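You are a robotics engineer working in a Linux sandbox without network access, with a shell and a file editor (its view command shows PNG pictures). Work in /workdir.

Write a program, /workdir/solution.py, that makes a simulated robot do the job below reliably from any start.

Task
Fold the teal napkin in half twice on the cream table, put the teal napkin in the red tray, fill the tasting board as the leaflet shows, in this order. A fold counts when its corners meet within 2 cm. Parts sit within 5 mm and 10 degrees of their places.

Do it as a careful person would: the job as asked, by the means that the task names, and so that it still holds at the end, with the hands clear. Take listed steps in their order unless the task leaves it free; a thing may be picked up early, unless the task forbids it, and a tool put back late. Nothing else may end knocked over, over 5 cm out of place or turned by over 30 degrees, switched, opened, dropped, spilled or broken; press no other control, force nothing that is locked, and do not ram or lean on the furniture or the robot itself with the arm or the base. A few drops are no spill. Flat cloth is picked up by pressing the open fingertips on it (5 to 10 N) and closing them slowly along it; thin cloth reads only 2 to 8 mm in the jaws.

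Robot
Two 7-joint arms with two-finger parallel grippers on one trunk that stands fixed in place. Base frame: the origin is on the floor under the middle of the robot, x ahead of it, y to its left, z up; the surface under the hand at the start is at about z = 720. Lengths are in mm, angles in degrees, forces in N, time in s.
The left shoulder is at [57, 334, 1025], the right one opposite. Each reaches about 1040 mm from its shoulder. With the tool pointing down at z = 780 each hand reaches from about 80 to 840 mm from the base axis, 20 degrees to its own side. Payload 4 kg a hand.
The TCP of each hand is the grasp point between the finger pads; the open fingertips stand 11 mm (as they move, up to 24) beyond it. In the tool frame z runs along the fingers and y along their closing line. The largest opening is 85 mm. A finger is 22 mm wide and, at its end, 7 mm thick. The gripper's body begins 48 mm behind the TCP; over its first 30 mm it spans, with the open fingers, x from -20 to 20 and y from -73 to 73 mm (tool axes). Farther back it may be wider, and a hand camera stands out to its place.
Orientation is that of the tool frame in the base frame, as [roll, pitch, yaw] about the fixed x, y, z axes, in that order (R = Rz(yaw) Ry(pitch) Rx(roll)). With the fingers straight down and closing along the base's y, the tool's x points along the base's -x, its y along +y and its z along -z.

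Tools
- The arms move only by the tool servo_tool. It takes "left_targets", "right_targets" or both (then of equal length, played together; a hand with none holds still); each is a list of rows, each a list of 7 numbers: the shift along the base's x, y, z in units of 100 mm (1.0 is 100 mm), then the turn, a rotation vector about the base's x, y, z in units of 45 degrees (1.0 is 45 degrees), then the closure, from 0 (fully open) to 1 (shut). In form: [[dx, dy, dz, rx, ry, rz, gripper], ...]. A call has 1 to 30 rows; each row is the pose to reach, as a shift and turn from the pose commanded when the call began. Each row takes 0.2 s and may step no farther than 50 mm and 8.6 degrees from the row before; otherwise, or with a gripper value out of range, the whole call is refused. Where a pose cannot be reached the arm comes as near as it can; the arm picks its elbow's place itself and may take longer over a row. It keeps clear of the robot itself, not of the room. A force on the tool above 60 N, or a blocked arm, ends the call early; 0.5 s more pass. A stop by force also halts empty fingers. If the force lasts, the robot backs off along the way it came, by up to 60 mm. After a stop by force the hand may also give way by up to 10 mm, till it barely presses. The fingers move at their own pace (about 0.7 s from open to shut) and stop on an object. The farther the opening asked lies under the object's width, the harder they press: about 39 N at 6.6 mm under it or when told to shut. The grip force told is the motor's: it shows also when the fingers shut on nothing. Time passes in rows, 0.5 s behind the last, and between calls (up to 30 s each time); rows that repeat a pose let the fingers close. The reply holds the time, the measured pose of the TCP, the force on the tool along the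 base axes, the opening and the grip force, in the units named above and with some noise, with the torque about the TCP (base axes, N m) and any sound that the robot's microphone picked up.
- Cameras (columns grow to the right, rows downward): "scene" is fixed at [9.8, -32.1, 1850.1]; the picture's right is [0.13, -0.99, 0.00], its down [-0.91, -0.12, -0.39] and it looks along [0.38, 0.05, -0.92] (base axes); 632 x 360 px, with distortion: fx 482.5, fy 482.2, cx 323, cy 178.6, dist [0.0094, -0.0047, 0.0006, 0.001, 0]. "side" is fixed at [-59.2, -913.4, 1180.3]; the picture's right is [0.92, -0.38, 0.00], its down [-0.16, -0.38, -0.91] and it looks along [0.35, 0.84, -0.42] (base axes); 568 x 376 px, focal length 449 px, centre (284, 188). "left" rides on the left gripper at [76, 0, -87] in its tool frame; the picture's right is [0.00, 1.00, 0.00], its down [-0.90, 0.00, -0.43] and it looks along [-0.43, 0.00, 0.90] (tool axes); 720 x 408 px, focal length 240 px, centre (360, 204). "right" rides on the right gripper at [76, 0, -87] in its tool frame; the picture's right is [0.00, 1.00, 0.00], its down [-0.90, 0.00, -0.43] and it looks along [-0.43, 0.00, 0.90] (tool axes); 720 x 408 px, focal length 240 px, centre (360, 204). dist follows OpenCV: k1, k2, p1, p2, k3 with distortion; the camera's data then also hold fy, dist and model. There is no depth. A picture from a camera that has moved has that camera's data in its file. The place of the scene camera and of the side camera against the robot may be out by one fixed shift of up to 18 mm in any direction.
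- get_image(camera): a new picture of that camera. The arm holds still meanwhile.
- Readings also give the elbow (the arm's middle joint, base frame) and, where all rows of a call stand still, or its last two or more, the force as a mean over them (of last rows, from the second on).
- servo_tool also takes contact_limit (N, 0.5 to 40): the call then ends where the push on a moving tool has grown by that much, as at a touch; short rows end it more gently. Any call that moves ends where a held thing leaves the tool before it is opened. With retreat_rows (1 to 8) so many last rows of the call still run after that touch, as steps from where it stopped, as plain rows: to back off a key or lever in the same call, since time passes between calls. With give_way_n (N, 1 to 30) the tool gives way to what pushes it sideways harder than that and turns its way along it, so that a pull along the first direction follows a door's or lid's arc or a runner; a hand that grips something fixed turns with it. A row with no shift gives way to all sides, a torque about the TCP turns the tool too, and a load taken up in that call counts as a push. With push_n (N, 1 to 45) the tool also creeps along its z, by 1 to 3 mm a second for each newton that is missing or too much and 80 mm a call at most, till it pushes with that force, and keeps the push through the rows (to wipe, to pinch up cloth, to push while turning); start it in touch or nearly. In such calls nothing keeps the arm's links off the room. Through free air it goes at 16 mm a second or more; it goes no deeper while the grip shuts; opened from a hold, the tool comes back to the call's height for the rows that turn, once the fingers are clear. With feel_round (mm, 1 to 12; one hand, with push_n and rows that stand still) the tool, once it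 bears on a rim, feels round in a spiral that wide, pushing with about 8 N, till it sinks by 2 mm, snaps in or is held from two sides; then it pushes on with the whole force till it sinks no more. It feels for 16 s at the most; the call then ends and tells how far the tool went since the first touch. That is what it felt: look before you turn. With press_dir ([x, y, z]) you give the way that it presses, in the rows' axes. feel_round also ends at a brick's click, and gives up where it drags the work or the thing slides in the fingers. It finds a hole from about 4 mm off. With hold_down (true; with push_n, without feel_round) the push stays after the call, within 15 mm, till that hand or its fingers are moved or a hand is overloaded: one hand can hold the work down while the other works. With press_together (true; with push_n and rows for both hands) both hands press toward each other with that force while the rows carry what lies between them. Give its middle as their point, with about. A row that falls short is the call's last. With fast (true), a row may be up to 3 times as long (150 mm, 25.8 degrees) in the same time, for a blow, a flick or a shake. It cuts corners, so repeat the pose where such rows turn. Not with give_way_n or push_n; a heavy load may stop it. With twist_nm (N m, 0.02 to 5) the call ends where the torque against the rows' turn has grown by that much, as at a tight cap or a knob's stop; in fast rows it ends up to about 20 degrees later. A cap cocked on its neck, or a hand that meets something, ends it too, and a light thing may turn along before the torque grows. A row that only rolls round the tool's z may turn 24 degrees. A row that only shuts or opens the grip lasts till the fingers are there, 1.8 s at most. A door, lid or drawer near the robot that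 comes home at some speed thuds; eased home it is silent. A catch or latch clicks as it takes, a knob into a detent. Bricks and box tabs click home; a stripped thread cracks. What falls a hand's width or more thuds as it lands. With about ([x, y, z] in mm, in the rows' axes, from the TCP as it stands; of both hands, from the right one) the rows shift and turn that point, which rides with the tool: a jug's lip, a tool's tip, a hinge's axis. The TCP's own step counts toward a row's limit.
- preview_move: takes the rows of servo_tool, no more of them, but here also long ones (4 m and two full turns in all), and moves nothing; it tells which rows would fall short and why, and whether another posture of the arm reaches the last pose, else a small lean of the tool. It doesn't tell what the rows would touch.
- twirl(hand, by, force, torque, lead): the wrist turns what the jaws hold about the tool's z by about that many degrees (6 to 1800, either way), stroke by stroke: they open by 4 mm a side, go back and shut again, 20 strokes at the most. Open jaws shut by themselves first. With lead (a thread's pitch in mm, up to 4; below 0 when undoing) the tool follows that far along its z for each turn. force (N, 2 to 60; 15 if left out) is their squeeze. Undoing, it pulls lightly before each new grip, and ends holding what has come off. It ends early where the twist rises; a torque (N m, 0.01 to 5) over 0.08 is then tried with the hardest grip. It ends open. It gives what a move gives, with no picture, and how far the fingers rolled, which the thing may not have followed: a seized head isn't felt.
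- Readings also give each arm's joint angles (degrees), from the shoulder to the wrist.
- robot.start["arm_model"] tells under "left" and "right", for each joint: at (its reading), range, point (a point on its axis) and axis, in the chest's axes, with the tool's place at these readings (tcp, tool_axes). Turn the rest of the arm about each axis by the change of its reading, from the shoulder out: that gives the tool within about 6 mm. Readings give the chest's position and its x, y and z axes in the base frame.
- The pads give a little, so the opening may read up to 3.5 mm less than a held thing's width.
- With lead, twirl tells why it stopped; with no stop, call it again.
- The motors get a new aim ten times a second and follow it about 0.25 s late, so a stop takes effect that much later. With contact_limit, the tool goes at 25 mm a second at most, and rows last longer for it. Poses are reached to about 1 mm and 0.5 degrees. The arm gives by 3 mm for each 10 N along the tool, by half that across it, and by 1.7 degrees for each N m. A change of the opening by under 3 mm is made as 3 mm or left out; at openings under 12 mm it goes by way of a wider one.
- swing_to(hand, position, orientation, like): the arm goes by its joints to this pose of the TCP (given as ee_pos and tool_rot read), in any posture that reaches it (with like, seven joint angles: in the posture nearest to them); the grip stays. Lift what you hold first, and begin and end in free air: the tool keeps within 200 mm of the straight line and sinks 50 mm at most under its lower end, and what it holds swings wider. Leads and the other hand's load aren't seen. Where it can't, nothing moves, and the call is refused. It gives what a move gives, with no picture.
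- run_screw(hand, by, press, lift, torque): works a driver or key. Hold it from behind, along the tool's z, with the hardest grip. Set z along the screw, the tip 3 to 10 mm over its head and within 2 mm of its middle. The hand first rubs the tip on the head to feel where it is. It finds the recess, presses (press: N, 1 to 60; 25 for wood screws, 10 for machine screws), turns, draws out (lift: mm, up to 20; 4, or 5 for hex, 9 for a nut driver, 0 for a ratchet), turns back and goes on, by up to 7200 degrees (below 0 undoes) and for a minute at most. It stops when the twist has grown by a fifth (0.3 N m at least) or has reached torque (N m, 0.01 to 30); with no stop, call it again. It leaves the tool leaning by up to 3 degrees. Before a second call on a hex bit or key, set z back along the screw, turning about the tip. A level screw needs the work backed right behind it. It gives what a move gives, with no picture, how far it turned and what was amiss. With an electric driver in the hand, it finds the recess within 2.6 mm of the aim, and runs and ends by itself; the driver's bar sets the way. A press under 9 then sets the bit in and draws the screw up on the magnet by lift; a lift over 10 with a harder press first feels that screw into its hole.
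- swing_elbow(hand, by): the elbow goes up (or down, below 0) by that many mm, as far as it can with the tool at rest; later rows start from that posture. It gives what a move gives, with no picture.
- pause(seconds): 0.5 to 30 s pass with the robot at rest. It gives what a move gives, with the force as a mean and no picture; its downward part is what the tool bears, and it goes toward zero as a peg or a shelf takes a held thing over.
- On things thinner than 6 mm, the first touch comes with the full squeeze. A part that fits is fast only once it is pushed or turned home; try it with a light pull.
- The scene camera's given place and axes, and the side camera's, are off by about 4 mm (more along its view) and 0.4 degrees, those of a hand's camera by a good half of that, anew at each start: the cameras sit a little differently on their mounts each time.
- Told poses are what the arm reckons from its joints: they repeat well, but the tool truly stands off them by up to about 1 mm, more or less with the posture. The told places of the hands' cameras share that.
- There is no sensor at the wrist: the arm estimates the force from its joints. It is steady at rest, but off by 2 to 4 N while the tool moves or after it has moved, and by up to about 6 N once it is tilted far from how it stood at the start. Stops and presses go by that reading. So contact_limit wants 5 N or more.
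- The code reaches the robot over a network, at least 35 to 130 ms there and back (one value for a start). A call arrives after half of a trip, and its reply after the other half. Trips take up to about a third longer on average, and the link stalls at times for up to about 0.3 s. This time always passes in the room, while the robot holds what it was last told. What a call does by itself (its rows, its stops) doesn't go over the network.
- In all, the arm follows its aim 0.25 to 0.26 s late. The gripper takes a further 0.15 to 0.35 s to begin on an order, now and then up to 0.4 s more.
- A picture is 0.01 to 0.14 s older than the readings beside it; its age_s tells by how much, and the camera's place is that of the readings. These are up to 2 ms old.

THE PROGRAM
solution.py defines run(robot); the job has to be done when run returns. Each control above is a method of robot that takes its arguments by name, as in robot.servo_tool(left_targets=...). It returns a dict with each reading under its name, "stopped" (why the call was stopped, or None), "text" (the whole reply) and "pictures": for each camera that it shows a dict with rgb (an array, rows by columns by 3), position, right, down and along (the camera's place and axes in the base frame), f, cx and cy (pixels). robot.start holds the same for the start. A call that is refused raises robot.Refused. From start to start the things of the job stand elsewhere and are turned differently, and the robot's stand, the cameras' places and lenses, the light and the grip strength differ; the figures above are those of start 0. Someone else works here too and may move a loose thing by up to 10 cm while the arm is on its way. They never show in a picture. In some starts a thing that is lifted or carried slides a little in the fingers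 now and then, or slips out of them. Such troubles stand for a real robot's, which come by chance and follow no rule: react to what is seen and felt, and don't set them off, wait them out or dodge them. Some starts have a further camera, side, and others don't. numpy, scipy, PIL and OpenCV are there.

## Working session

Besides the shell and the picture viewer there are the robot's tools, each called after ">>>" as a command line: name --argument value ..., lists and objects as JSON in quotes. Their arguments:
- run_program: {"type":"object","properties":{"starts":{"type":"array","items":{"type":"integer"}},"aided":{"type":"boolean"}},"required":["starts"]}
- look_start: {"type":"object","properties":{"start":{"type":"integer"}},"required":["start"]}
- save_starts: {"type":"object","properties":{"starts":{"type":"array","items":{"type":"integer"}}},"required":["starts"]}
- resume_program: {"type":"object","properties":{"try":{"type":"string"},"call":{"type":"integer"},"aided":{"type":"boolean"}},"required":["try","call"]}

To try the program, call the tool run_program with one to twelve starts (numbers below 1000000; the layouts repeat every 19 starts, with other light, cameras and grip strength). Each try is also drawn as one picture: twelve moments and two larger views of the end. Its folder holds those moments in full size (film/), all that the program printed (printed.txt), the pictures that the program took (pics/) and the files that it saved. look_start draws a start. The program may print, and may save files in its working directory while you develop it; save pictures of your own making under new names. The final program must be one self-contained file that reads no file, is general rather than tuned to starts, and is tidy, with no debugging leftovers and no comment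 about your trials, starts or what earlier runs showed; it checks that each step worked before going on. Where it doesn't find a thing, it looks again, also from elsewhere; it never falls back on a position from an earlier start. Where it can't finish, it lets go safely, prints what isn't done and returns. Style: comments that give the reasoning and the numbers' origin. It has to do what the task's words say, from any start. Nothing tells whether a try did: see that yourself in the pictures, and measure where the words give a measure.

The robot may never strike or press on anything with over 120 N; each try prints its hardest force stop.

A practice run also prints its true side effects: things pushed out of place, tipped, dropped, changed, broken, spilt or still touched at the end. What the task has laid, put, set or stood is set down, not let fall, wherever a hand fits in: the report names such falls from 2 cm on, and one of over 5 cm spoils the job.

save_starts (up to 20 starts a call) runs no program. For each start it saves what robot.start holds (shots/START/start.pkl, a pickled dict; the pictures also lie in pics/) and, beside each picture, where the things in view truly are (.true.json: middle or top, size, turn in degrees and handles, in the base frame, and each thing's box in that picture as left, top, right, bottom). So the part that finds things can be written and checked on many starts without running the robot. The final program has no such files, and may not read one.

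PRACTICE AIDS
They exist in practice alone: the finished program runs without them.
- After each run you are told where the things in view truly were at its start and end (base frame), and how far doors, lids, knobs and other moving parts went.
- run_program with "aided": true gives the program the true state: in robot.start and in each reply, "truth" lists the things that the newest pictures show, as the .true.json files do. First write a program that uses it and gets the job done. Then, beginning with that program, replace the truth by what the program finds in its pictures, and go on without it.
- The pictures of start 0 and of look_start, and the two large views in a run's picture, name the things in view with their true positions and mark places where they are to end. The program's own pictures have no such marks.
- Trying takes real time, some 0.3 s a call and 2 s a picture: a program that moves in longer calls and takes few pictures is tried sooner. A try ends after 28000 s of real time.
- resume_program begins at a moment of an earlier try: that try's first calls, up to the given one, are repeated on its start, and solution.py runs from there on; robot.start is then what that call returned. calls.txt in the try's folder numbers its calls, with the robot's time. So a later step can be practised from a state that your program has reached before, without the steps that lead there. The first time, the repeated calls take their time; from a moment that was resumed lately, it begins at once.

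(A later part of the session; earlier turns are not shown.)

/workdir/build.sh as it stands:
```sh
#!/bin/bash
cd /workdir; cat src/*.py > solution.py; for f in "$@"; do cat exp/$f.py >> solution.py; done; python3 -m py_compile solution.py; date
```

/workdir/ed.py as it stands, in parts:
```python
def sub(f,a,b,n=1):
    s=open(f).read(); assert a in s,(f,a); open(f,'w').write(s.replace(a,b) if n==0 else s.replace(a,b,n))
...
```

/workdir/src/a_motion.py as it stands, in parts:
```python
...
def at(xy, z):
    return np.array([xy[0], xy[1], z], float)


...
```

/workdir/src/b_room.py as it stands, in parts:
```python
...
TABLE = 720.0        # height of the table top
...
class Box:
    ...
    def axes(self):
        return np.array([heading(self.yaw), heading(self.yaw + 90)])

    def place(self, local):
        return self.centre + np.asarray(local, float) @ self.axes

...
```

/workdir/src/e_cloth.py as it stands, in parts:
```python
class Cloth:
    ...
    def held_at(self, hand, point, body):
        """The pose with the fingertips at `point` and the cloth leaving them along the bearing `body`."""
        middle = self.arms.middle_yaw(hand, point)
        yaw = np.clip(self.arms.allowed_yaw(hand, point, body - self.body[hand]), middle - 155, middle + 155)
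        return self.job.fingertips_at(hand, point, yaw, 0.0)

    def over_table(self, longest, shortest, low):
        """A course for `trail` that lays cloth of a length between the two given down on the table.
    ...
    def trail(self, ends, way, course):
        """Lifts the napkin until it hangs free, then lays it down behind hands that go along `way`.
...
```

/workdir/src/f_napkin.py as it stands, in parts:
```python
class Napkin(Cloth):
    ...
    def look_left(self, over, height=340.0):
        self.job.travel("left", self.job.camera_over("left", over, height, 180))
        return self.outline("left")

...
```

```bash
cd /workdir && cat src/b_room.py src/d_outline.py
```

```text
# -------------------------------------------------------------------- room

TABLE = 720.0        # height of the table top
TIP = 24.0           # fingertips beyond the TCP at openings under 40 mm
FLAVOURS = ("vanilla", "strawberry", "chocolate")   # the leaflet's order, from left to right


class Box:
    """An upright prism on the table: a turned rectangle, its outline grown by `radius`, `height` mm tall."""

    def __init__(self, centre, yaw, size, height, radius=0.0):
        self.centre, self.yaw, self.size = np.array(centre[:2], float), float(yaw), np.array(size, float)
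        self.height, self.radius = height, radius

    @property
    def axes(self):
        return np.array([heading(self.yaw), heading(self.yaw + 90)])

    def place(self, local):
        return self.centre + np.asarray(local, float) @ self.axes

    def local(self, xy):
        return (np.asarray(xy, float)[..., :2] - self.centre) @ self.axes.T

    def corners(self):
        return self.place(np.array([[-1, -1], [1, -1], [1, 1], [-1, 1]]) * self.size / 2)

    def distance(self, points):
        """From places (x, y) to the footprint, below 0 inside it; from places (x, y, z) to the solid."""
        points = np.asarray(points, float)
        over = np.abs(self.local(points)) - self.size / 2
        flat = np.linalg.norm(np.maximum(over, 0), axis=-1) + np.minimum(over.max(-1), 0) - self.radius
        if points.shape[-1] == 2:
            return flat
        above = points[..., 2] - TABLE - self.height
        return np.where(above > 0, np.hypot(np.maximum(flat, 0), above), np.maximum(flat, above))


def hand_balls(pose):
    """Balls (centres, radii) that enclose a hand, with its camera and wrist."""
    half, reach = pose.opening / 2, tip_reach(pose.opening)
    balls = [(0, 0, z, 48) for z in (-100, -150, -200, -250, -310)]
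    balls += [(76, 0, -87, 27), (55, 25, -195, 36), (55, -25, -195, 36), (-55, 0, -140, 25)]
    for side in (1, -1):
        balls += [(x, side * (half + 3.5), reach - z, 5) for x in (-6, 6) for z in (5, 15, 25)]
        balls += [(0, side * (half + 12), reach - 45, 15), (0, side * (0.5 * half + 33), reach - 65, 17),
                  (0, side * (0.2 * half + 46), -68, 20)]
    balls = np.array(balls, float)
    return pose.p + balls[:, :3] @ pose.axes.T, balls[:, 3]


def hands_gap(one, other):
    (p, r), (q, s) = hand_balls(one), hand_balls(other)
    return float(np.min(np.linalg.norm(p[:, None] - q, axis=2) - r[:, None] - s))


class Room:
    """What is known to stand on the table."""

    def __init__(self):
        self.near_edge = None   # x of the table's edge on the robot's side
        self.things = {}        # name: Box

    def solids(self, without=()):
        solids = []
        for name, box in self.things.items():
            if name == "leaflet":
                # It leans back, so it is taken as a flight of steps.
                for i in range(8):
                    step = Box(box.place([box.size[0] * i / 16, 0]), box.yaw, box.size * [1 - i / 8, 1], 0)
                    step.height = box.height * (i + 1) / 8
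                    solids.append(step)
            elif name not in without:
                solids.append(box)
        return solids

    def gap(self, points, without=()):
        return np.min([box.distance(points) for box in self.solids(without)], axis=0)

    def table_gap(self, xy):
        """How far places are inside the table's long edges; it is 610 mm deep."""
        x = np.asarray(xy)[..., 0]
        return np.minimum(x - self.near_edge, self.near_edge + 610 - x)

    def hand_gap(self, pose, without=()):
        centres, radii = hand_balls(pose)
        wall = self.near_edge + 610 - centres[:, 0]
        return float(np.min(np.minimum(self.gap(centres, without), wall) - radii))


class Job:
    """The arms, the room, and the moves that need both."""

    def __init__(self, arms, room):
        self.arms, self.room = arms, room

    def leaning(self, hand, point, beyond, yaw, opening, level=False):
        """The pose that has `point` on its axis, `beyond` mm past the TCP, and leans only as far as reach needs.

        With `level` it leans about the closing line alone, so that both fingertips stay equally high.
        """
        way = unit(self.arms.overreach(hand, Pose(point + beyond * UP, yaw))[:2])
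        if level:
            way = heading(yaw) * np.sign(heading(yaw) @ way)
        for degrees in range(0, 46, 3):
            pose = Pose(point, yaw, way * degrees, opening)
            pose.p = point - beyond * pose.axes[:, 2]
            if self.arms.reaches(hand, pose):
                break
        return pose

    def fingertips_at(self, hand, point, yaw, opening, level=False):
        return self.leaning(hand, point, TIP, yaw, opening, level)

    def in_reach(self, hand, pose):
        """The pose, leaning about its fingertips if the arm could not reach it otherwise."""
        if self.arms.reaches(hand, pose):
            return pose
        return self.fingertips_at(hand, pose.p + TIP * pose.axes[:, 2], pose.yaw, pose.opening)

    def camera_over(self, hand, xy, height, yaw):
        """A pose whose camera is `height` above the table and has xy in the middle of what the fingers leave free."""
        # The camera is 76 mm to the side of the TCP and 87 mm above it; that middle is 9 degrees off the tool's axis.
        return self.leaning(hand, at(xy + (76 - 0.15 * height) * heading(yaw), TABLE), height - 87, yaw, FULL_OPEN)

    def gap(self, hand, pose, without=()):
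        """A pose's clearance from the room and, less a margin, from the other hand."""
        return min(self.room.hand_gap(pose, without), hands_gap(pose, self.arms.pose(OTHER[hand])) - 20)

    def travel(self, hand, goal, below=0.0, load_radius=0.0, without=(), step=45.0):
        """Goes up, across and down to `goal`, high enough for the hand and for a load `below` mm under the TCP."""
        now = self.arms.pose(hand)
        start, end = now.but(p=at(now.p, 0), opening=goal.opening), goal.but(p=at(goal.p, 0))
        way = [start.towards(end, t) for t in np.linspace(0, 1, 25)]
        centres, radii = map(np.concatenate, zip(*map(hand_balls, way)))
        centres = np.concatenate([centres, [pose.p - below * UP for pose in way]])
        radii = np.concatenate([radii, np.full(len(way), load_radius)])
        height = max(now.p[2], goal.p[2])
        while height < 1080 and np.min(self.room.gap(centres + height * UP, without) - radii) < 15:
            height += 10
        start, end = (pose.shifted(height * UP) for pose in (start, end))
        start, end = (pose.shifted(-self.arms.overreach(hand, pose)) for pose in (start, end))
        self.go({hand: [start, end, goal]}, step=step)

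    def go(self, ways, **options):
        stopped = self.arms.move(ways, **options)
        if stopped:
            raise Setback(stopped)

    def park(self, hand):
        """Takes a hand up and to its own side, out of the other arm's way and of its camera's view."""
        side = 1 if hand == "left" else -1
        goal = Pose([340, side * 400 - 70, 1050], side * 90)
        if norm(self.arms.pose(hand).p - goal.p) > 20:
            self.travel(hand, goal)


# ------------------------------------------------------------------ napkin

SIDE = 310.0          # the napkin's edge
STAND = (150.0, 740.0)   # x and z of the front edge of the robot's own stand
PINCH_FORCE = 8.0     # within the 5 to 10 N that pick cloth up
PINCH_OPENING = 46.0  # flat cloth needs this much room between the fingers to buckle into a ridge
HEM_DEPTH = 15.0      # pinch this far in from a hem: half a finger's width and 4 mm
FREE_CORNER = (33.0, PINCH_OPENING)   # depth along the bisector and opening at which both fingertips stand on cloth
HEAP_CORNER = (18.0, 34.0)            # the same for a corner of the heap, where other layers begin close behind it
LOOP = 22.0           # height of the loop in which the cloth lies at a fold


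class Corner:
    """A convex corner of an outline, with the direction and straight length of each of its two legs."""

    def __init__(self, p, legs, lengths):
        self.p, self.legs, self.lengths = p, legs, lengths
        self.inward = unit(legs[0] + legs[1])
        self.angle = float(np.degrees(np.arccos(np.clip(legs[0] @ legs[1], -1, 1))))

    def misses(self, xy):
        """By how many degrees the better leg misses a place."""
        way = unit(xy[:2] - self.p)
        return float(np.degrees(np.arccos(np.clip(max(leg @ way for leg in self.legs), -1, 1))))


class Outline:
    """The napkin as seen from above in one picture, taken as lying at height z."""

    def __init__(self, view, room, z=TABLE + 1):
        self.corners, self.points, self.area, self.whole = [], np.zeros((0, 2)), 0.0, False
        seen = view.clear > 0
        if "rack" in room.things:   # the spoons are teal too, and so are their pictures on the leaflet
            seen &= ~view.covered_by(room.things["rack"]) & ~view.covered_by(room.things["leaflet"], slanted=True)
        # Traced at three times the picture's size, the edge is good to a fraction of a pixel.
        teal = np.where(seen, view.teal - 0.15 * (view.logs[..., 1] < np.log(55)), 0)   # black is noisy
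        large = cv2.resize(teal.astype(np.float32), None, fx=3, fy=3, interpolation=cv2.INTER_LINEAR)
        mask = cv2.morphologyEx((large > 0.24).astype(np.uint8), cv2.MORPH_OPEN, np.ones((5, 5)))
        mask = cv2.morphologyEx(mask, cv2.MORPH_CLOSE, np.ones((5, 5)))
        contour = max(cv2.findContours(mask, cv2.RETR_EXTERNAL, cv2.CHAIN_APPROX_NONE)[0], key=cv2.contourArea, default=None)
        if contour is None or cv2.contourArea(contour) < 9 * 250:
            return
        pixels = (contour[:, 0] - 1) / 3
        places = ndimage.gaussian_filter1d(view.on_plane(pixels, z), 1.5, axis=0, mode="wrap")
        # At a spacing of 1 mm an index is a length.
        run = np.concatenate([[0], np.cumsum(np.linalg.norm(np.diff(places, axis=0), axis=1))])
        along = np.arange(0, min(run[-1], 4000))
        self.points = np.stack([np.interp(along, run, places[:, k]) for k in (0, 1)], 1)
        inside = ndimage.binary_erosion(seen, iterations=3)[tuple(np.round(pixels[:, ::-1]).astype(int).T)]
        self.real = np.interp(along, run, inside) > 0.99   # False where the view ends rather than the napkin
        moments = cv2.moments(self.points.astype(np.float32))
        self.area, self.whole = moments["m00"], bool(self.real.all())
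        self.centre = np.array([moments["m10"], moments["m01"]]) / self.area
        self._find_corners()

    def _find_corners(self, leg=20):
        points, count = self.points, len(self.points)
        back, ahead = np.roll(points, leg, 0) - points, np.roll(points, -leg, 0) - points
        winding = np.sign(np.sum(points[:, 0] * np.roll(points[:, 1], -1) - points[:, 1] * np.roll(points[:, 0], -1)))
        cross = winding * (ahead[:, 0] * back[:, 1] - ahead[:, 1] * back[:, 0])
        angle = np.degrees(np.arctan2(cross, np.sum(ahead * back, 1))) % 360
        lowest = ndimage.minimum_filter1d(angle + 1e-6 * np.arange(count), leg + 1, mode="wrap")
        for i in np.flatnonzero((angle < 140) & (angle + 1e-6 * np.arange(count) <= lowest)):
            if not self.real[np.arange(i - leg, i + leg) % count].all():
                continue
            lines, lengths = [], []
            for way in (1, -1):
                run = points[(i + way * np.arange(min(330, count // 2))) % count]
                length = 20
                while length + 5 < len(run) and self.line(run[4:length + 5])[2] < 1.8 + length / 70:
                    length += 5
                lines.append(self.line(run[4:min(length, 45)]))
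                lengths.append(norm(run[min(length, len(run) - 1)] - run[0]))
            (p, u, _), (q, v, _) = lines
            crossing = p + u * ((q - p) @ perp(v)) / (u @ perp(v)) if abs(u @ perp(v)) > 0.2 else points[i]
            self.corners.append(Corner(crossing if norm(crossing - points[i]) < 8 else points[i], (u, v), lengths))

    @staticmethod
    def line(run):
        """Middle, direction and largest deviation of the line through a run of points."""
        middle = run.mean(0)
        way = np.linalg.svd(run - middle, full_matrices=False)[2][0]
        way = way * np.sign(way @ (run[-1] - run[0]))
        return middle, way, float(np.abs((run - middle) @ perp(way)).max())

    def corner_near(self, xy, within):
        near = [c for c in self.corners if norm(c.p - xy) < within]
        return min(near, key=lambda c: norm(c.p - xy) + 0.2 * abs(c.angle - 90), default=None)

    def rectangle(self):
        """The smallest rectangle round the outline."""
        centre, size, yaw = cv2.minAreaRect(self.points.astype(np.float32))
        return Box(centre, yaw, size, 0)

    def square(self, yaw):
        """If the napkin lies flat, its corners: near right, far right, far left, near left as seen along `yaw`."""
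        box = self.rectangle()
        box = Box(box.centre, yaw + wrap(box.yaw - yaw, 90), (SIDE, SIDE), 0)
        corners = [self.corner_near(p, 32) for p in box.corners()]
        if None in corners or not self.whole or self.area < 0.87 * SIDE ** 2:
            return None
        sides = [norm(a.p - b.p) for a, b in zip(corners, corners[1:] + corners[:1])]
        return corners if min(sides) > SIDE - 22 and max(c.angle for c in corners) < 108 else None

    def edge_towards(self, inside, way):
        """Where the ray from a place inside the outline leaves it."""
        offsets = self.points - inside
        on_ray = offsets[(np.abs(offsets @ perp(way)) < 6) & (offsets @ way > 0)]
        return inside + way * np.median(on_ray @ way)
```

```bash
cd /workdir && cat src/e_cloth.py
```

```text
class Cloth:
    """Looks at the napkin, pinches it, and trails it over the table."""

    def __init__(self, job):
        self.job, self.arms, self.room = job, job.arms, job.room
        self.centre = None   # where the napkin was last seen or laid
        self.body = {}       # for each grip: the bearing in which the cloth leaves it, less the hand's yaw
        self.grip = {}       # for each grip on a corner: its depth and opening

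    def outline(self, hand, z=TABLE + 1):
        return Outline(self.arms.picture(hand), self.room, z)

    def look(self, height=480.0, yaw=-90.0, z=TABLE + 1):
        """The whole outline, from the right hand's camera."""
        self.job.park("left")
        for attempt in range(4):
            self.job.travel("right", self.job.camera_over("right", self.centre, height + 50 * attempt, yaw))
            outline = self.outline("right", z)
            if outline.area:
                moved, self.centre = norm(outline.centre - self.centre), outline.centre
                if outline.whole and (moved < 60 or attempt):
                    break
        if not outline.area:
            raise GiveUp("the napkin is not to be seen")
        dbg.cloth('look', outline)  #D
        return outline

    def pinch_pose(self, hand, xy, ridge, opening=PINCH_OPENING, turn=0.0):
        """The hand's pose for a ridge at xy along the bearing `ridge`, with room to turn by `turn` afterwards.

        It leans, about the closing line, only where it could not reach or would come too near to something.
        """
        options = []
        for half in (0, 180):
            yaw = self.arms.allowed_yaw(hand, xy, ridge + half)
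            strain = max(abs(yaw + t - self.arms.middle_yaw(hand, xy)) for t in (0, turn))
            for lean in range(-36, 37, 3):
                pose = Pose(at(xy, TABLE + 11 * np.sin(np.radians(abs(lean)))), yaw, lean * heading(yaw), opening)
                pose.p -= tip_reach(opening) * pose.axes[:, 2]
                if self.arms.reaches(hand, pose) and self.job.gap(hand, pose) > 2:
                    cost = max(strain - 120, 0) + 3 * max(12 - self.job.gap(hand, pose), 0) + abs(lean)
                    options.append((cost + 0.03 * abs(yaw - self.arms.yaw[hand]), pose))
        if not options:
            raise Setback("no hand can get at the napkin there")
        return min(options, key=lambda option: option[0])[1]

    def touch(self, hand, pose):
        """Sets the fingertips down on the cloth; gives the pose in which they bear on it."""
        self.job.go({hand: pose.shifted(9 * UP)}, step=30)
        self.arms.move({hand: pose.shifted(-8 * UP)}, step=4, contact_limit=5)
        return self.arms.pose(hand)

    def press(self, hand, poses):
        self.arms.play({hand: poses}, push_n=PINCH_FORCE, press_dir=[0, 0, -1])

    def pinch(self, hand, pose, body):
        """Presses the open fingertips on the cloth and shuts them slowly along it; tells whether they hold a ridge."""
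        now = self.touch(hand, pose)
        self.press(hand, [now.but(opening=pose.opening * part) for part in (1, 0.85, 0.7, 0.5, 0.3, 0.15, 0, 0)])
        self.job.go({hand: self.arms.pose(hand).shifted(6 * UP)}, step=3)
        self.body[hand] = body - pose.yaw
        dbg.log('  pinch', hand, now.p, round(now.yaw), now.lean.round(), 'op', pose.opening, 'w', self.arms.width(hand), self.arms.squeeze(hand))  #D
        if self.arms.width(hand) > 1.05:   # two layers read 1.5 to 2 mm; less is only a fringe
            return True
        self.job.go({hand: [self.arms.pose(hand).but(opening=pose.opening), pose.shifted(40 * UP)]}, step=15)
        return False

    def pinch_at(self, hand, pose, body):
        """Pinches at a place on a hem, a little deeper in and wider each time that it fails."""
        for attempt in range(3):
            if self.pinch(hand, pose.shifted(at(3 * attempt * heading(body), 0)).but(opening=pose.opening + 5 * attempt), body):
                return
        raise Setback("the fingers shut on no cloth")

    def take_corner(self, hand, corner, grip=FREE_CORNER, turn=0.0):
        """Finds a corner again from close by and pinches a ridge along its bisector, which leaves no crease in a hem."""
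        for depth, opening in (grip, FREE_CORNER, np.add(FREE_CORNER, (6, 10))):
            pose = self.pinch_pose(hand, corner.p + depth * corner.inward, bearing(corner.inward), opening, turn)
            self.job.travel(hand, pose.shifted(100 * UP))
            corner = self.outline(hand).corner_near(corner.p, 30)
            if corner is None:
                raise Setback("the napkin's corner is no longer where it was")
            body, self.grip[hand] = bearing(corner.inward), (depth, opening)
            if self.pinch(hand, self.pinch_pose(hand, corner.p + depth * corner.inward, body, opening, turn), body):
                return
        raise Setback("the fingers shut on no cloth")

    def iron(self, hand, pose, opening=PINCH_OPENING + 14):
        """A pinch in reverse: opening under pressure, the fingertips draw a ridge or a crease flat."""
        now = self.touch(hand, pose.but(opening=0.0))
        self.press(hand, [now.but(opening=opening * part) for part in (0, 0.2, 0.4, 0.6, 0.8, 1, 1, 1)])
        now = self.arms.pose(hand)
        self.job.go({hand: [now.shifted(10 * UP), now.shifted(50 * UP)]}, step=14)

    def holds(self, hand):
        """Empty jaws shut to nothing."""
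        return self.arms.opening[hand] < 1 and self.arms.width(hand) > 0.45

    def tips(self, hand):
        pose = self.arms.pose(hand)
        return pose.p + TIP * pose.axes[:, 2]

    def carry(self, ways, **options):
        stopped = self.arms.move(ways, **options)
        if stopped or not all(self.holds(hand) for hand in ways):
            raise Setback(stopped or "the napkin slipped from the fingers")

    def held_at(self, hand, point, body):
        """The pose with the fingertips at `point` and the cloth leaving them along the bearing `body`."""
        middle = self.arms.middle_yaw(hand, point)
        yaw = np.clip(self.arms.allowed_yaw(hand, point, body - self.body[hand]), middle - 155, middle + 155)
        return self.job.fingertips_at(hand, point, yaw, 0.0)

    def over_table(self, longest, shortest, low):
        """A course for `trail` that lays cloth of a length between the two given down on the table.

        The lower end first brushes the table over a shallow ramp, which turns it backwards; then the hands sink a
        little less than they advance, which keeps the cloth taut.
        """
        run = 15 + 1.1 * (shortest - 46 - low)
        return [(run + 2 * (longest - shortest + 48), longest + 8), (run, shortest - 40), (15, low + 6), (0, low)]

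    def over_edge(self, length, x, low):
        """A course for `trail` that dips the cloth beyond the table's near edge and draws it over that edge up to x.

        The table is too slippery to turn back a tip that touches down pointing forwards, but the edge always does.
        """
        edge = self.room.near_edge
        dip = x - max(edge - 40, (edge + STAND[0]) / 2)
        return [(dip, length + STAND[1] - TABLE + 20), (dip, length - 75), (x - edge - 45, 85), (15, low + 12), (0, low)]

    def trail(self, ends, way, course):
        """Lifts the napkin until it hangs free, then lays it down behind hands that go along `way`.

        `ends` holds each hand's last pose; `course` lists how far back from there, and how high, the fingertips are.
        """
        arms, hands = self.arms, list(ends)
        last = {hand: pose.p + TIP * pose.axes[:, 2] for hand, pose in ends.items()}

        def pose(hand, point, like):
            return self.job.in_reach(hand, like.but(p=point - TIP * like.axes[:, 2]))

        def on_course(hand, back, height):
            return pose(hand, at(last[hand][:2] - back * way, max(TABLE + height, last[hand][2])), ends[hand].but(lean=upright[hand]))

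        # Up over the cloth's own middle, so that it sweeps nothing; then across, two hands swinging round each other.
        upright = {hand: end.lean * (abs(unit(end.lean) @ way) < 0.5) for hand, end in ends.items()}
        now = {hand: self.tips(hand) for hand in hands}
        first = {hand: last[hand][:2] - course[0][0] * way for hand in hands}
        here, there = (np.mean([points[hand][:2] for hand in hands], axis=0) for points in (now, first))
        over, top = (here + self.centre) / 2, TABLE + course[0][1] + 20
        ways = {}
        for hand in hands:
            start, arm, final = arms.pose(hand), now[hand][:2] - here, first[hand] - there
            ways[hand] = [start.shifted(25 * UP), pose(hand, at(over + arm, max(top, now[hand][2] + 25)), start)]
            for t in (1 / 3, 2 / 3, 1):
                side = heading(bearing(arm) + t * wrap(bearing(final) - bearing(arm))) * (norm(arm) + t * (norm(final) - norm(arm)))
                like = start.towards(ends[hand].but(lean=upright[hand]), t)
                ways[hand].append(pose(hand, at(over + t * (there - over) + side, top), like))
        self.carry({hand: poses[:1] for hand, poses in ways.items()}, step=10)
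        self.carry({hand: poses[1:] for hand, poses in ways.items()}, step=30, rest=4)
        dbg.truth('hang', 'scene')  #D
        # Reach may ask for another lean halfway along a leg than at its ends.
        points = [np.array(a) + t * (np.array(b) - a) for a, b in zip(course, course[1:]) for t in (0, 0.5)]
        self.carry({hand: [on_course(hand, *point) for point in points] + [ends[hand]] for hand in hands}, step=22)
        self.centre = np.mean([point[:2] for point in last.values()], axis=0) - way * course[0][1] / 2

    def let_go(self, wipes):
        """Opens the fingers and wipes each pair away by its vector, which lays the ridge over instead of hooking it."""
        now = {hand: self.arms.pose(hand).but(opening=40.0) for hand in wipes}
        self.arms.move(now, rest=2)
        self.arms.move({hand: [pose.shifted(at(wipes[hand], 0)), pose.shifted(at(1.2 * wipes[hand], 70))]
                        for hand, pose in now.items()}, step=14)

    def floor(self, xy):
        """The lowest height at which opening fingertips stay clear of what stands at xy."""
        return max([TABLE + 6] + [TABLE + box.height + 8 for box in self.room.solids() if box.distance(np.array(xy[:2])) < 40])

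    def put_down(self, over):
        """Lets go of whatever the hands still hold; if it hangs, they first lay it down by the place `over`."""
        holding = [hand for hand in HANDS if self.holds(hand)]
        for hand in set(HANDS) - set(holding):
            if self.arms.opening[hand] < 30:
                self.let_go({hand: np.zeros(2)})
            self.job.park(hand)
        if holding:
            now = {hand: self.tips(hand) for hand in holding}
            if max(point[2] for point in now.values()) > TABLE + 70:
                shift, ways = over - np.mean(list(now.values()), axis=0)[:2], {}
                for hand, point in now.items():
                    end, yaw = point[:2] + shift, self.arms.pose(hand).yaw
                    ways[hand] = [self.job.fingertips_at(hand, p, yaw, 0.0)
                                  for p in (point + 30 * UP, at(end, point[2] + 30), at(end, self.floor(end) + 25))]
                self.arms.move(ways, step=25)
                self.centre = over
            self.let_go({hand: np.zeros(2) for hand in holding})
```

```bash
cd /workdir && cat src/f_napkin.py; cat exp/common.py exp/e9.py
```

```text
class Napkin(Cloth):
    """Spreads the napkin, folds it twice and lays it in the tray."""

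    def __init__(self, job):
        super().__init__(job)
        self.spot = None    # the square of free table on which it is to lie flat
        self.tail = None    # where a corner lies that is known to be a true one
        self.tried = []     # places in the heap that were no good to start from

    def choose_spot(self):
        """Chooses the square nearest to the robot's middle that leaves room for the hands beside the board and rack.

        The tray and the tasters can be moved out of its way; it gives way to the tasters where that costs little.
        """
        x, rim = max(self.room.near_edge + SIDE / 2 + 20, 450.0), np.linspace(-1, 1, 15) * SIDE / 2

        def leftmost(without, room):
            for y in np.arange(-20.0, -400, -5):
                hem = np.stack([x + rim, np.full(len(rim), y + SIDE / 2)], 1)
                if all(self.room.gap(hem - [0, inside], without).min() > room for inside in (0, 70, 140)):
                    break
            return y

        y, generous = leftmost(FLAVOURS + ("tray",), 55), leftmost(("tray",), 55)
        self.spot = Box((x, generous if generous > max(y - 70, -190) else y), 0, (SIDE, SIDE), 0)
        dbg.log('spot', self.spot.centre)  #D

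    # ---- spreading

    def look_left(self, over, height=340.0):
        self.job.travel("left", self.job.camera_over("left", over, height, 180))
        return self.outline("left")

    def fan_out(self):
        """Trails the napkin from the right hand, so that the corner farthest from it lies free at the tail."""
        spot, length = self.spot, np.sqrt(2) * SIDE - 15 - self.grip["right"][0]
        end = self.held_at("right", at(spot.place([-10, -350]), TABLE + 55), 90)
        self.trail({"right": end}, -spot.axes[1], self.over_table(length, length, 55))
        outline = self.look_left(spot.place([-10, -30]))
        dbg.cloth('fan', outline, self.tips("right"))  #D
        return outline

    def tent(self, tail):
        """Trails the napkin from the right hand's corner and from a hem of the corner across from it.

        The cloth falls into two flaps of unequal size, and the larger one stands out beyond the smaller, with its
        corner as a single layer.
        """
        # The far hem is the better one: the larger flap then comes to lie on top.
        k = max((0, 1), key=lambda k: min(tail.lengths[k], 100) + 15 * np.sign(tail.legs[k][0] - tail.legs[1 - k][0]))
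        inward = perp(tail.legs[k]) * np.sign(perp(tail.legs[k]) @ tail.inward)
        along = np.clip(tail.lengths[k] - 25, 50, 110)
        pose = self.pinch_pose("left", tail.p + along * tail.legs[k] + HEM_DEPTH * inward, bearing(inward))
        self.job.travel("left", pose.shifted(60 * UP))
        self.pinch_at("left", pose, bearing(inward))

        # The cloth between the two grips, less what the fingers cover and gather.
        inset = self.grip["right"][0] / np.sqrt(2)
        span = np.hypot(SIDE - along - PINCH_OPENING / 2 - inset, SIDE - HEM_DEPTH - 11 - inset) - 8
        left = np.array([self.room.near_edge + 330, self.spot.centre[1] + 115])
        right, skew = left - [0, span], 30 * np.sign(perp(self.tips("right")[:2] - pose.p[:2]) @ inward)
        dbg.log('  hem', k, np.round(tail.lengths), 'span', round(span))  #D
        self.trail({"left": self.held_at("left", at(left, self.floor(left) + 12), -90 + skew),
                    "right": self.held_at("right", at(right, self.floor(right) + 12), 97)},
                   heading(0), self.over_edge(0.78 * SIDE, left[0], 18))
        self.let_go({"left": 15 * heading(0)})
        outline = self.look_left(left - [110, 110])
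        dbg.cloth('tent', outline, self.tips("right"))  #D
        return outline

    def open_out(self, corner, grip):
        """Starts from one corner, lays a neighbour of it open, and trails the napkin flat by two corners."""
        self.take_corner("right", corner, grip)
        outline, held = self.fan_out(), self.tips("right")
        tail = max(outline.corners, key=lambda c: norm(c.p - held[:2]), default=None)
        if tail is None:
            raise Setback("the napkin did not trail out")
        if norm(at(tail.p, TABLE) - held) < 1.1 * SIDE:
            self.tail = tail.p   # what the hand holds is no corner, but what hung lowest is one
            raise Setback("the first grip was not on a corner")
        # A sharp tail is folded along its diagonal, with its two hems on each other.
        if 65 < tail.angle < 115 and max(tail.lengths) > 55:
            outline, held = self.tent(tail), self.tips("right")
            tail = max(outline.corners, key=lambda c: norm(c.p - held[:2]), default=tail)
        found = [c for c in outline.corners if 0.8 * SIDE < norm(at(c.p, TABLE) - held) < 1.05 * SIDE
                 and abs(c.angle - 88) < 18 and c.misses(held) < 18 and min(c.lengths) > 40]
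        if not found:
            raise Setback("no second corner shows")
        corner = min(found, key=lambda c: abs(c.angle - 90) + c.misses(held))
        sign = np.sign(perp(corner.p - held[:2]) @ corner.inward)
        # A tail that lies clean belongs to a large flap underneath, whose face is not the one that the hand holds.
        if dbg.var('dc', 1) and self.hem_faults(tail, corner) < 25 and min(tail.lengths) > 45:
            self.let_go({"right": 20 * heading(-90)})
            self.lay_flat(tail, corner, sign)
        else:
            self.take_corner("left", corner, turn=90 - bearing(corner.p - held[:2]))
            self.lay_flat(None, None, sign)

    def lay_flat(self, left, right, sign):
        """Takes the two ends of a hem and trails the napkin onto the spot: away from the robot if sign is 1."""
        ends = {}
        if left:
            turn = wrap(90 - bearing(left.p - right.p))
            self.job.travel("left", self.job.camera_over("left", left.p + [0, 60], 300, 180))
            self.take_corner("right", right, turn=turn)
            self.take_corner("left", left, turn=turn)
        dbg.log('  flat', bool(left), sign)  #D
        for hand, side in zip(HANDS, (1, -1)):
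            # Each ridge shortens the hem between the hands by about a sixth of the opening that gathered it.
            (depth, opening), outward = self.grip[hand], np.array([sign, side])
            end = self.spot.place(outward * (SIDE / 2 - depth / np.sqrt(2) - np.array([0, opening / 6])))
            ends[hand] = self.held_at(hand, at(end, TABLE + 10), bearing(-outward))
        length = SIDE - 22
        course = self.over_edge(length, end[0], 10) if sign > 0 else self.over_table(length, length, 10)
        self.trail(ends, sign * self.spot.axes[0], course)
        dbg.truth('trailed', 'scene')  #D
        for hand, pose in ends.items():
            self.iron(hand, pose.shifted(-8 * UP))

    @staticmethod
    def hem_faults(a, b):
        """How far, in degrees and millimetres, two corners are from being the ends of one open hem."""
        length = norm(a.p - b.p)
        return abs(a.angle - 90) + abs(b.angle - 90) + a.misses(b.p) + b.misses(a.p) + max(abs(length - SIDE + 5) - 10, 0)

    def neighbours(self, outline):
        """The two corners that are most surely the ends of one hem, as `lay_flat` takes them; or None."""
        pairs = []
        for a in outline.corners:
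            for b in outline.corners:
                way = a.p - b.p
                if way[1] > -60 and self.hem_faults(a, b) < 60:
                    short = sum(max(60 - length, 0) for length in a.lengths + b.lengths)
                    sign = np.sign(perp(way) @ (outline.centre - a.p))
                    cost = self.hem_faults(a, b) + 0.3 * short + 0.2 * abs(wrap(bearing(way) - 90)) - 15 * sign
                    pairs.append((cost, a, b, sign))
        return min(pairs, key=lambda pair: pair[0])[1:] if pairs and outline.area > 0.55 * SIDE ** 2 else None

    def first_corner(self, outline):
        """A true corner is sharp, has straight legs and stands far out of the heap."""
        usual = 75 if outline.area < 0.3 * SIDE ** 2 else 88   # in a heap the corners are arched and look sharper

        def merit(c):
            again = any(norm(c.p - place) < 25 for place in self.tried)
            return min(*c.lengths, 40) + norm(c.p - outline.centre) - abs(c.angle - usual) + 0.4 * c.p[1] - 200 * again

        corner = max(outline.corners, key=merit, default=None)
        if corner is None:
            corner = Corner(outline.points[np.argmax(outline.points[:, 1])], (heading(-45), heading(-135)), (0, 0))
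        self.tried.append(corner.p)
        return corner

    def spread(self):
        """Works until the napkin lies flat; gives its corners."""
        for attempt in range(8):
            outline = self.look()
            if outline.square(0):
                return outline.square(0)
            dbg.limit()  #D
            pair = self.neighbours(outline)
            tail, self.tail = self.tail is not None and outline.corner_near(self.tail, 25), None
            try:
                if pair:
                    self.lay_flat(*pair)
                elif tail:
                    self.open_out(tail, FREE_CORNER if tail.angle > 72 else HEAP_CORNER)
                else:
                    self.open_out(self.first_corner(outline), HEAP_CORNER)
            except Setback as why:
                dbg.log('SETBACK', why)  #D
                self.put_down(self.spot.centre)
        raise GiveUp("the napkin would not lie flat")

    def square_up(self, corners):
        """Irons creased corners and stretches the shorter diagonal; gives the corners as they lie then.

        Wrinkles along one diagonal shorten the other, and no folds can bring the corners of a rhombus together.
        """
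        hands = ("right", "right", "left", "left")
        for hand, corner in zip(hands, corners):
            if corner.angle < 80:
                pose = self.pinch_pose(hand, corner.p + 30 * corner.inward, bearing(corner.inward))
                self.job.travel(hand, pose.but(opening=0.0).shifted(35 * UP))
                self.iron(hand, pose)
        shorter, longer = sorted([[("right", corners[0].p), ("left", corners[2].p)], [("left", corners[3].p), ("right", corners[1].p)]],
                                 key=lambda pair: norm(pair[0][1] - pair[1][1]))
        (holder, near), (puller, far) = shorter
        way, short = unit(far - near), norm(longer[0][1] - longer[1][1]) - norm(far - near)
        if short > 9:
            for hand, place in ((holder, near + 45 * way), (puller, far - 45 * way)):
                pose = self.pinch_pose(hand, place, bearing(way), 30.0)
                self.job.travel(hand, pose.shifted(30 * UP))
                now = self.touch(hand, pose)
                if hand == holder:
                    self.arms.play({hand: [now] * 2}, push_n=PINCH_FORCE, press_dir=[0, 0, -1], hold_down=True)
            pull = at((short + 12) * way, 0)
            self.press(puller, [now.shifted(pull * part) for part in (0, 0.25, 0.5, 0.75, 1, 1, 1)])
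            dbg.truth('pulled', 'scene')  #D
            self.press(puller, [now.shifted(pull * part) for part in (0.8, 0.6, 0.5)])
            self.arms.move({hand: self.arms.pose(hand).shifted(40 * UP) for hand in HANDS}, step=20)
        elif min(c.angle for c in corners) >= 80:
            return corners
        return self.look().square(0)

    # ---- folding

    def fold(self, grips, way, end, length, stretch):
        """Lifts the fold's line by `grips` so that both halves hang alike, and lays them down together.

        The fold comes to lie across `way` at the place `end`.
        """
        ends, middle = {}, (grips["left"].p + grips["right"].p) / 2
        across = unit((grips["left"].p - grips["right"].p)[:2])
        span, turn = norm(grips["left"].p - grips["right"].p) + stretch, wrap(bearing(way) + 90 - bearing(across), 180)
        for hand, side in zip(HANDS, (1, -1)):
            pose, out = grips[hand], side * heading(bearing(across) + turn)
            ends[hand] = pose.but(p=at(end + out * span / 2, middle[2] + LOOP), yaw=pose.yaw + turn, opening=0.0,
                                  lean=-out * norm(pose.lean) * (span < SIDE / 2))
        self.trail(ends, way, self.over_table(length, length, LOOP))
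        dbg.truth('down', 'scene')  #D
        self.let_go({hand: 45 * way for hand in HANDS})

    def first_fold(self, corners):
        # The half that comes to lie underneath ends about 5 mm short, so it gets that much more.
        right, left = (corners[0].p + corners[1].p) / 2, (corners[2].p + corners[3].p) / 2
        across, half, grips = unit(left - right), norm(left - right) / 2, {}
        self.centre = (left + right) / 2 + 2.5 * perp(across)
        for hand, side in (("right", -1), ("left", 1)):
            grips[hand] = self.pinch_pose(hand, self.centre + side * (half - HEM_DEPTH) * across, bearing(across))
            self.job.travel(hand, grips[hand].shifted(60 * UP))
            self.pinch_at(hand, grips[hand], bearing(-side * across))
            dbg.truth('pinched', hand)  #D
        self.fold(grips, self.spot.axes[0], self.spot.place([50, 0]), SIDE / 2 - 18, 4)

    def oblong(self, height=400.0, yaw=-90.0):
        """The rectangle round the folded napkin, its first axis the longer."""
        outline = self.look(height, yaw, TABLE + 4)
        box = outline.rectangle()
        if box.size[0] < box.size[1]:
            box = Box(box.centre, box.yaw + 90, box.size[::-1], 0)
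        return box, outline

    def crease(self, start, end):
        """Dabs a fold's loop flat between two places, so that it can no longer roll."""
        yaw, count = self.arms.allowed_yaw("right", (start + end) / 2, bearing(end - start) + 90, 180), round(norm(end - start) / 100)
        poses = [Pose(at(start + (end - start) * (i + 0.5) / count, TABLE + tip_reach(45) + 1), yaw, opening=45.0) for i in range(count)]
        self.job.travel("right", poses[0].shifted(30 * UP))
        for pose in poses:
            self.job.go({"right": [pose.shifted(30 * UP), pose.shifted(8 * UP), pose, pose, pose, pose.shifted(30 * UP)]})

    def slide(self, box, centre, turn):
        """Presses the wide-open fingertips on the folded napkin, which then slides and turns with them as a whole."""
        yaw = self.arms.allowed_yaw("right", box.centre, box.yaw + 90, 180, -130 - turn / 2)
        pose = Pose(at(box.centre, TABLE + tip_reach(FULL_OPEN) + 3), yaw)
        self.job.travel("right", pose.shifted(16 * UP))
        now = self.touch("right", pose)
        self.arms.move({"right": now.but(p=at(centre, now.p[2]), yaw=now.yaw + turn)}, step=20, push_n=5, press_dir=[0, 0, -1])
        self.job.go({"right": self.arms.pose("right").shifted(60 * UP)})
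        self.centre = centre

    def second_fold(self):
        box, outline = self.oblong(yaw=-180)
        if dbg.var('crease', 1):
            loop = box.centre + (box.size[1] / 2 - 9) * box.axes[1] * np.sign(box.axes[1][0])
            self.crease(loop - box.axes[0] * SIDE / 2, loop + box.axes[0] * SIDE / 2)
            dbg.truth('creased', 'scene')  #D
        # The hands can only work side by side, so the long way must lie along x; the first fold's loop goes to the left.
        centre = self.spot.place([np.clip(450 - self.spot.centre[0], self.room.near_edge + 175 - self.spot.centre[0], 0), 0])
        self.slide(box, centre, wrap(-box.yaw, 180) % 180)
        box, outline = self.oblong()
        way = heading(wrap(box.yaw, 180))
        across, grips = perp(way), {}
        for hand, side, depth in (("right", -1, HEM_DEPTH + 11), ("left", 1, HEM_DEPTH + 9)):
            # The hands are 11 cm apart: their cameras face outwards and they lean apart by 13 degrees.
            place = outline.edge_towards(box.centre - 6 * way, side * across) - side * depth * across
            pose = Pose(at(place, TABLE + 2), bearing(way) + side * 270, -13 * side * across, PINCH_OPENING + 2)
            grips[hand] = pose.but(p=pose.p - TIP * pose.axes[:, 2])
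            self.job.travel(hand, grips[hand].shifted(at(100 * side * across, 150)))
            self.job.go({hand: grips[hand].shifted(40 * UP)})
            self.pinch_at(hand, grips[hand], bearing(-side * across))
            dbg.truth('pinched', hand)  #D
        self.fold(grips, way, box.centre + 70 * way, SIDE / 2 - 15, dbg.var('stretch', 12))
        self.job.go({hand: self.arms.pose(hand).shifted(at(120 * side * across, 80)) for hand, side in zip(HANDS, (1, -1))})

import time,os,glob
class Limit(Exception): pass
class Dbg:
    a=None; cap=1e9
    def log(s,*a):
        with open('log.txt','a') as f: print(*a,file=f)
    V={}
    def var(s,k,d): return s.V.get(k,d)
    def limit(s):
        if s.a.reply['clock']>s.cap: raise Limit()
    def own(s):
        n=s.a.truth.get('teal napkin'); return n and np.array(n['own_corners'])
    def truth(s,tag,cam=None):
        if not s.a.aided: 
            s.log(s.a.reply['clock'],tag); return
        if cam: s.a.picture(cam)
        o=s.own(); d=lambda i,j:round(norm(o[i]-o[j])); n=s.a.truth['teal napkin']
        s.log(s.a.reply['clock'],'#%d'%s.a.n,tag,o.astype(int).tolist(),'d',d(0,1),d(1,2),d(2,3),d(3,0),'x',d(0,2),d(1,3),'top',n['top_z'],'open',n['lies_open'])
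    def cloth(s,tag,o,held=None):
        s.truth(tag)
        if o.area: s.log('    area %.2f'%(o.area/SIDE**2),o.whole,o.rectangle().size.round(),[(c.p.round().tolist(),round(c.angle),np.round(c.lengths).tolist())+(() if held is None else (round(norm(at(c.p,TABLE)-held)),)) for c in o.corners if c.angle<125])
dbg=Dbg(); log=dbg.log
class X(Arms):
    def __init__(s,robot):
        super().__init__(robot); s.truth={}; s.keep(robot.start); s.aided=bool(s.truth); dbg.a=s; s.n=0
    def keep(s,r):
        if r.get('truth'):
            s.all=r['truth']
            for t in r['truth']: s.truth[t['name']]=t
    def call(s,tool,**k):
        r=super().call(tool,**k); s.keep(r); s.n+=1
        if r['stopped'] and 'contact_limit' not in k: log('STOP',tool,r['stopped'])
        odd=[l[:170]+str([np.round(r[h+'_elbow']).tolist() for h in HANDS]) for l in r['text'].split('\n') if 'short' in l or 'sound' in l or 'heard' in l]
        if odd: log('TEXT',r['clock'],odd)
        return r
    def picture(s,c):
        r=s.robot.get_image(camera=c); s.keep(r); s.n+=1
        return View(r['pictures'][c], s.width(c) if c in HANDS else None)
    def thing(s,name): return s.truth.get(name)
    def st(s,h,tag=''):
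        p=s.pose(h); log(f"{tag} t={s.reply['clock']} {h} p={p.p} yaw={p.yaw:.1f} lean={p.lean.round(1)} F={s.force(h)} w={s.width(h)} q={np.round(s.reply[h+'_joint angles']).tolist()}")
def home(a):
    r=a.call('swing_to',hand='left',position=[340,330,1050],orientation=[180,0,-90],like=[0,20,-10,90,5,70,80]); a.unwrap_yaw('left')
def start_no(): return int(os.getcwd().split('start')[-1])
def true_room(T):
    room=Room(); tb=T['cream table']['top']; room.near_edge=tb[0]-305
    pos=lambda n:T[n].get('centre',T[n].get('top'))
    room.things['tray']=Box(pos('red tray'),T['red tray']['yaw'],(210,210),20,10)
    room.things['board']=Box((tb[0]-175,tb[1]+325),0,(96,245),20)
    if 'garnish rack' in T: room.things['rack']=Box(pos('garnish rack'),T['garnish rack']['yaw']+90,(50,275),95)
    else: room.things['rack']=Box(np.array(pos('table number')[:2])+120*heading(T['table number']['yaw']+180),T['table number']['yaw']+90,(50,275),95)
    room.things['leaflet']=Box(pos('tasting leaflet') if 'tasting leaflet' in T else (tb[0]+194,tb[1]+390),0,(193,420),265)
    for n in('vanilla','strawberry','chocolate'):
        if n+' taster' in T: room.things[n]=Box(pos(n+' taster'),0,(0,0),60,25)
    return room
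def best_yaw(a,job,name,p,opening):
    mid=a.middle_yaw('left',p)
    return max((min(job.room.hand_gap(job.leaning('left',p,0,y,opening),[name]),15)-0.02*abs(y-a.yaw['left']),y) for y in mid+np.arange(-130,131,10))
def aside(a,job,name,spot):
    room=job.room; a.picture('scene'); c=np.array(a.thing(name+' taster')['centre'][:2])
    g=np.stack(np.meshgrid(room.near_edge+np.arange(50,400,10),np.arange(100,480,10)),-1).reshape(-1,2).astype(float)
    score=np.minimum(room.gap(g,[name]),62)+np.minimum(spot.distance(g)-130,0)-0.01*np.linalg.norm(g-c,axis=1)+np.minimum(room.things['board'].centre[1]+200-g[:,1],0)
    d=g[np.argmax(score)]; g1,y=best_yaw(a,job,name,at(c,763),72); pose=job.leaning('left',at(c,763),0,y,72)
    job.travel('left',pose.shifted(70*UP)); job.travel('left',pose,without=[name],step=25)
    a.move({'left':pose.but(opening=45.5)},rest=3); w=a.width('left'),a.squeeze('left')
    y=best_yaw(a,job,name,at(d,763),64)[1] if not pose.lean.any() else y; end=Pose(at(d,768),y,pose.lean,45.5)
    job.travel('left',end,below=45,load_radius=28,without=[name],step=30)
    s=a.move({'left':end.shifted(-8*UP)},step=3,contact_limit=5); z=a.pose('left').p[2]
    a.move({'left':a.pose('left').but(opening=66)},rest=2); a.move({'left':a.pose('left').shifted(70*UP)}); room.things[name].centre=d
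    log('aside',name,c,d,w,z,a.reply['clock'])
def tray_aside(a,job,n,right_end):
    room=job.room; tray=room.things['tray']; work=Box(n.spot.centre,0,(SIDE,SIDE),0)
    sh=np.stack(np.meshgrid(np.arange(-150,151,10),np.arange(-350,1,10)),-1).reshape(-1,2).astype(float)
    rim=np.concatenate([tray.place(np.array([[t,s*115],[s*115,t]])) for t in np.linspace(-115,115,9) for s in (1,-1)])
    P=rim[None]+sh[:,None]; gap=work.distance(P).min(1); on=np.minimum(room.table_gap(P),P[...,1]-right_end).min(1)
    cost=np.linalg.norm(sh,axis=1)+10*np.maximum(45-gap,0)+30*np.maximum(min(on[np.argmin(np.linalg.norm(sh,axis=1))],10)-on,0)
    s=sh[np.argmin(cost)]
    if norm(s)<15: return
    opts=[]
    for k in range(4):
        out=heading(tray.yaw+90*k); p=tray.centre+112*out
        y=a.allowed_yaw('right',p,bearing(out)+90,180); pose=job.fingertips_at('right',at(p,TABLE+8),y,30.0,level=False)
        opts.append((norm(pose.lean)*3+max(190-norm(p-n.centre),0)+0.05*norm(p-a.SHOULDER['right'][:2])+100*(not a.reaches('right',pose.shifted(at(s,0)))),k,pose))
    pose=min(opts)[2]; job.travel('right',pose.shifted(60*UP)); a.picture('right'); job.go({'right':pose},step=20)
    a.move({'right':pose.but(opening=0)},rest=3); log('rim',a.width('right'),a.squeeze('right'),a.force('right'),pose.lean)
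    job.go({'right':pose.but(opening=0).shifted(at(s,0))},step=25); F=a.force('right')
    a.move({'right':a.pose('right').but(opening=30)},rest=2); job.go({'right':a.pose('right').shifted(70*UP)}); a.picture('right')
    t=a.thing('red tray'); log('tray',tray.centre,tray.yaw,s,F,t.get('top',t.get('centre')),t['yaw'],a.reply['clock']); tray.centre=tray.centre+s
def run(robot):
    a=X(robot); home(a); dbg.cap=190; k=start_no(); dbg.V=dict(crease=1,dc=k//19%2,stretch=(4,14)[k%2])
    import sys; sys.path.insert(0,'/workdir'); import tr
    T={t['name']:t for t in tr.truth(k%19)}; T.update(a.truth)
    room=true_room(T); job=Job(a,room); n=Napkin(job)
    n.centre=np.array(T['teal napkin']['centre'][:2]); n.choose_spot()
    tray_aside(a,job,n,T['cream table']['top'][1]-645)
    for f in sorted(FLAVOURS,key=lambda f:-room.things[f].centre[1]):
        if n.spot.distance(room.things[f].centre)<78: job.park('right'); aside(a,job,f,n.spot)
    try:
        c=n.spread(); log('FLAT',a.reply['clock'],time.strftime('%M:%S'))
        c=n.square_up(c)
        if c is None: raise GiveUp('not square')
        n.first_fold(c); n.second_fold(); n.oblong(300)
    except (GiveUp,Limit) as e: log('GIVEUP',repr(e))
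    log('END',a.reply['clock'],time.strftime('%M:%S'))
```

```bash
cd /workdir && cat ed.py m1.py && python3 - <<'E'
from ed import *
sub('src/f_napkin.py','''        end = self.held_at("right", at(spot.place([-10, -350]), TABLE + 55), 90)
        self.trail({"right": end}, -spot.axes[1], self.over_table(length, length, 55))
        outline = self.look_left(spot.place([-10, -30]))''','''        tail = np.array([445.0, spot.centre[1] + 50])   # no farther out, or the left hand could not reach it
        end = self.held_at("right", at(tail - [0, length + 10], TABLE + 55), 90)
        self.trail({"right": end}, -spot.axes[1], self.over_table(length, length, 55))
        outline = self.look_left(tail - [0, 80])''')
E
./build.sh common e9; python3 m1.py 1 17 2 9 10 0 2>&1 | tail -40
```

```text
def sub(f,a,b,n=1):
    s=open(f).read(); assert a in s,(f,a); open(f,'w').write(s.replace(a,b) if n==0 else s.replace(a,b,n))
def between(f,start,end,new):
    s=open(f).read(); i=s.index(start); j=s.index(end,i) if end else len(s); open(f,'w').write(s[:i]+new+s[j:])
import sys,os; sys.path.insert(0,'/workdir'); os.makedirs('/tmp/mk_start0',exist_ok=True); os.chdir('/tmp/mk_start0')
import numpy as np, solution as S, mock
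for K in map(int,sys.argv[1:]):
    k=K%19; S.start_no=lambda:K
    print('start',k); open('log.txt','w'); S.dbg.a=None; m=mock.Mock(k); st={}
    init=S.Napkin.__init__
    def ini(s,job,init=init): init(s,job); st['n']=s; m.room=job.room
    S.Napkin.__init__=ini
    def render(fs):
        n=st.get('n')
        if n is None or n.spot is None: return None
        sp=n.spot
        if 'fan_out' in fs:
            P=np.array([[0,0],[70,210],[80,320],[0,400],[-85,315],[-70,190]]); st['p']=n.tips('right')[:2]+(P@[[0,1],[-1,0]] if S.dbg.var('edge',0) else P)
        elif 'tent' in fs and 'look_left' in fs:
            h=n.tips('right')[:2]; st['p']=h+np.array([[0,0],[-234,200],[-40,430],[0,390]])@sp.axes; st['flat']=1
        elif 'take_corner' in fs: pass
        elif 'square_up' in fs: st['p']=sp.corners()
        elif 'spread' in fs:
            c=n.centre
            st['p']=sp.corners()+[[6,6],[0,0],[-6,-6],[0,0]] if st.get('flat') else st.get('p',c+np.array([[0,110],[60,20],[50,-70],[-60,-80],[-70,30]]))
        elif 'second_fold' in fs:
            st['k']=st.get('k',0)+1
            st['p']=S.Box(n.centre,sp.yaw,(146,315),0).corners() if not st.get('slid') else S.Box(n.centre,0,(315,146),0).corners()
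        else: st['p']=S.Box(n.centre,0,(150,150),0).corners()
        return st['p']
    sl=S.Napkin.slide
    def slide(s,*a,sl=sl): sl(s,*a); st['slid']=1
    S.Napkin.slide=slide
    m.render=render
    S.run(m); S.Napkin.__init__=init; S.Napkin.slide=sl
    print('  ',[l.strip()[:90] for l in open('log.txt') if l.startswith(('spot','SETB','GIVE','END','FLAT'))])
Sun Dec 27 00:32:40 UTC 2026
start 1
    ROOM left -4 aside
    ROOM left -3 
   ['spot [ 525. -175.]', 'FLAT 142.0 32:41', 'END 281.4 32:42']
start 17
    ROOM right -12 
    ROOM right -12 tray_aside
    ROOM left -4 aside
    ROOM left -3 
   ['spot [ 525. -170.]', 'FLAT 138.6 32:43', 'END 278.0 32:44']
start 2
    ROOM right -12 
    ROOM right -12 tray_aside
    ROOM left -4 aside
    ROOM left -3 
   ['spot [525. -65.]', 'FLAT 138.0 32:45', 'END 276.2 32:46']
start 9
    ROOM right -12 
    ROOM right -12 tray_aside
    ROOM left -4 aside
    ROOM left -3 
   ['spot [525. -70.]', 'FLAT 136.2 32:47', 'END 274.8 32:48']
start 10
    ROOM right -12 
    ROOM right -12 tray_aside
   ['spot [ 525. -175.]', 'FLAT 119.2 32:49', 'END 258.6 32:50']
start 0
    ROOM right -12 
    ROOM right -12 tray_aside
   ['spot [ 450. -155.]', 'FLAT 123.0 32:51', 'END 262.4 32:52']
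```

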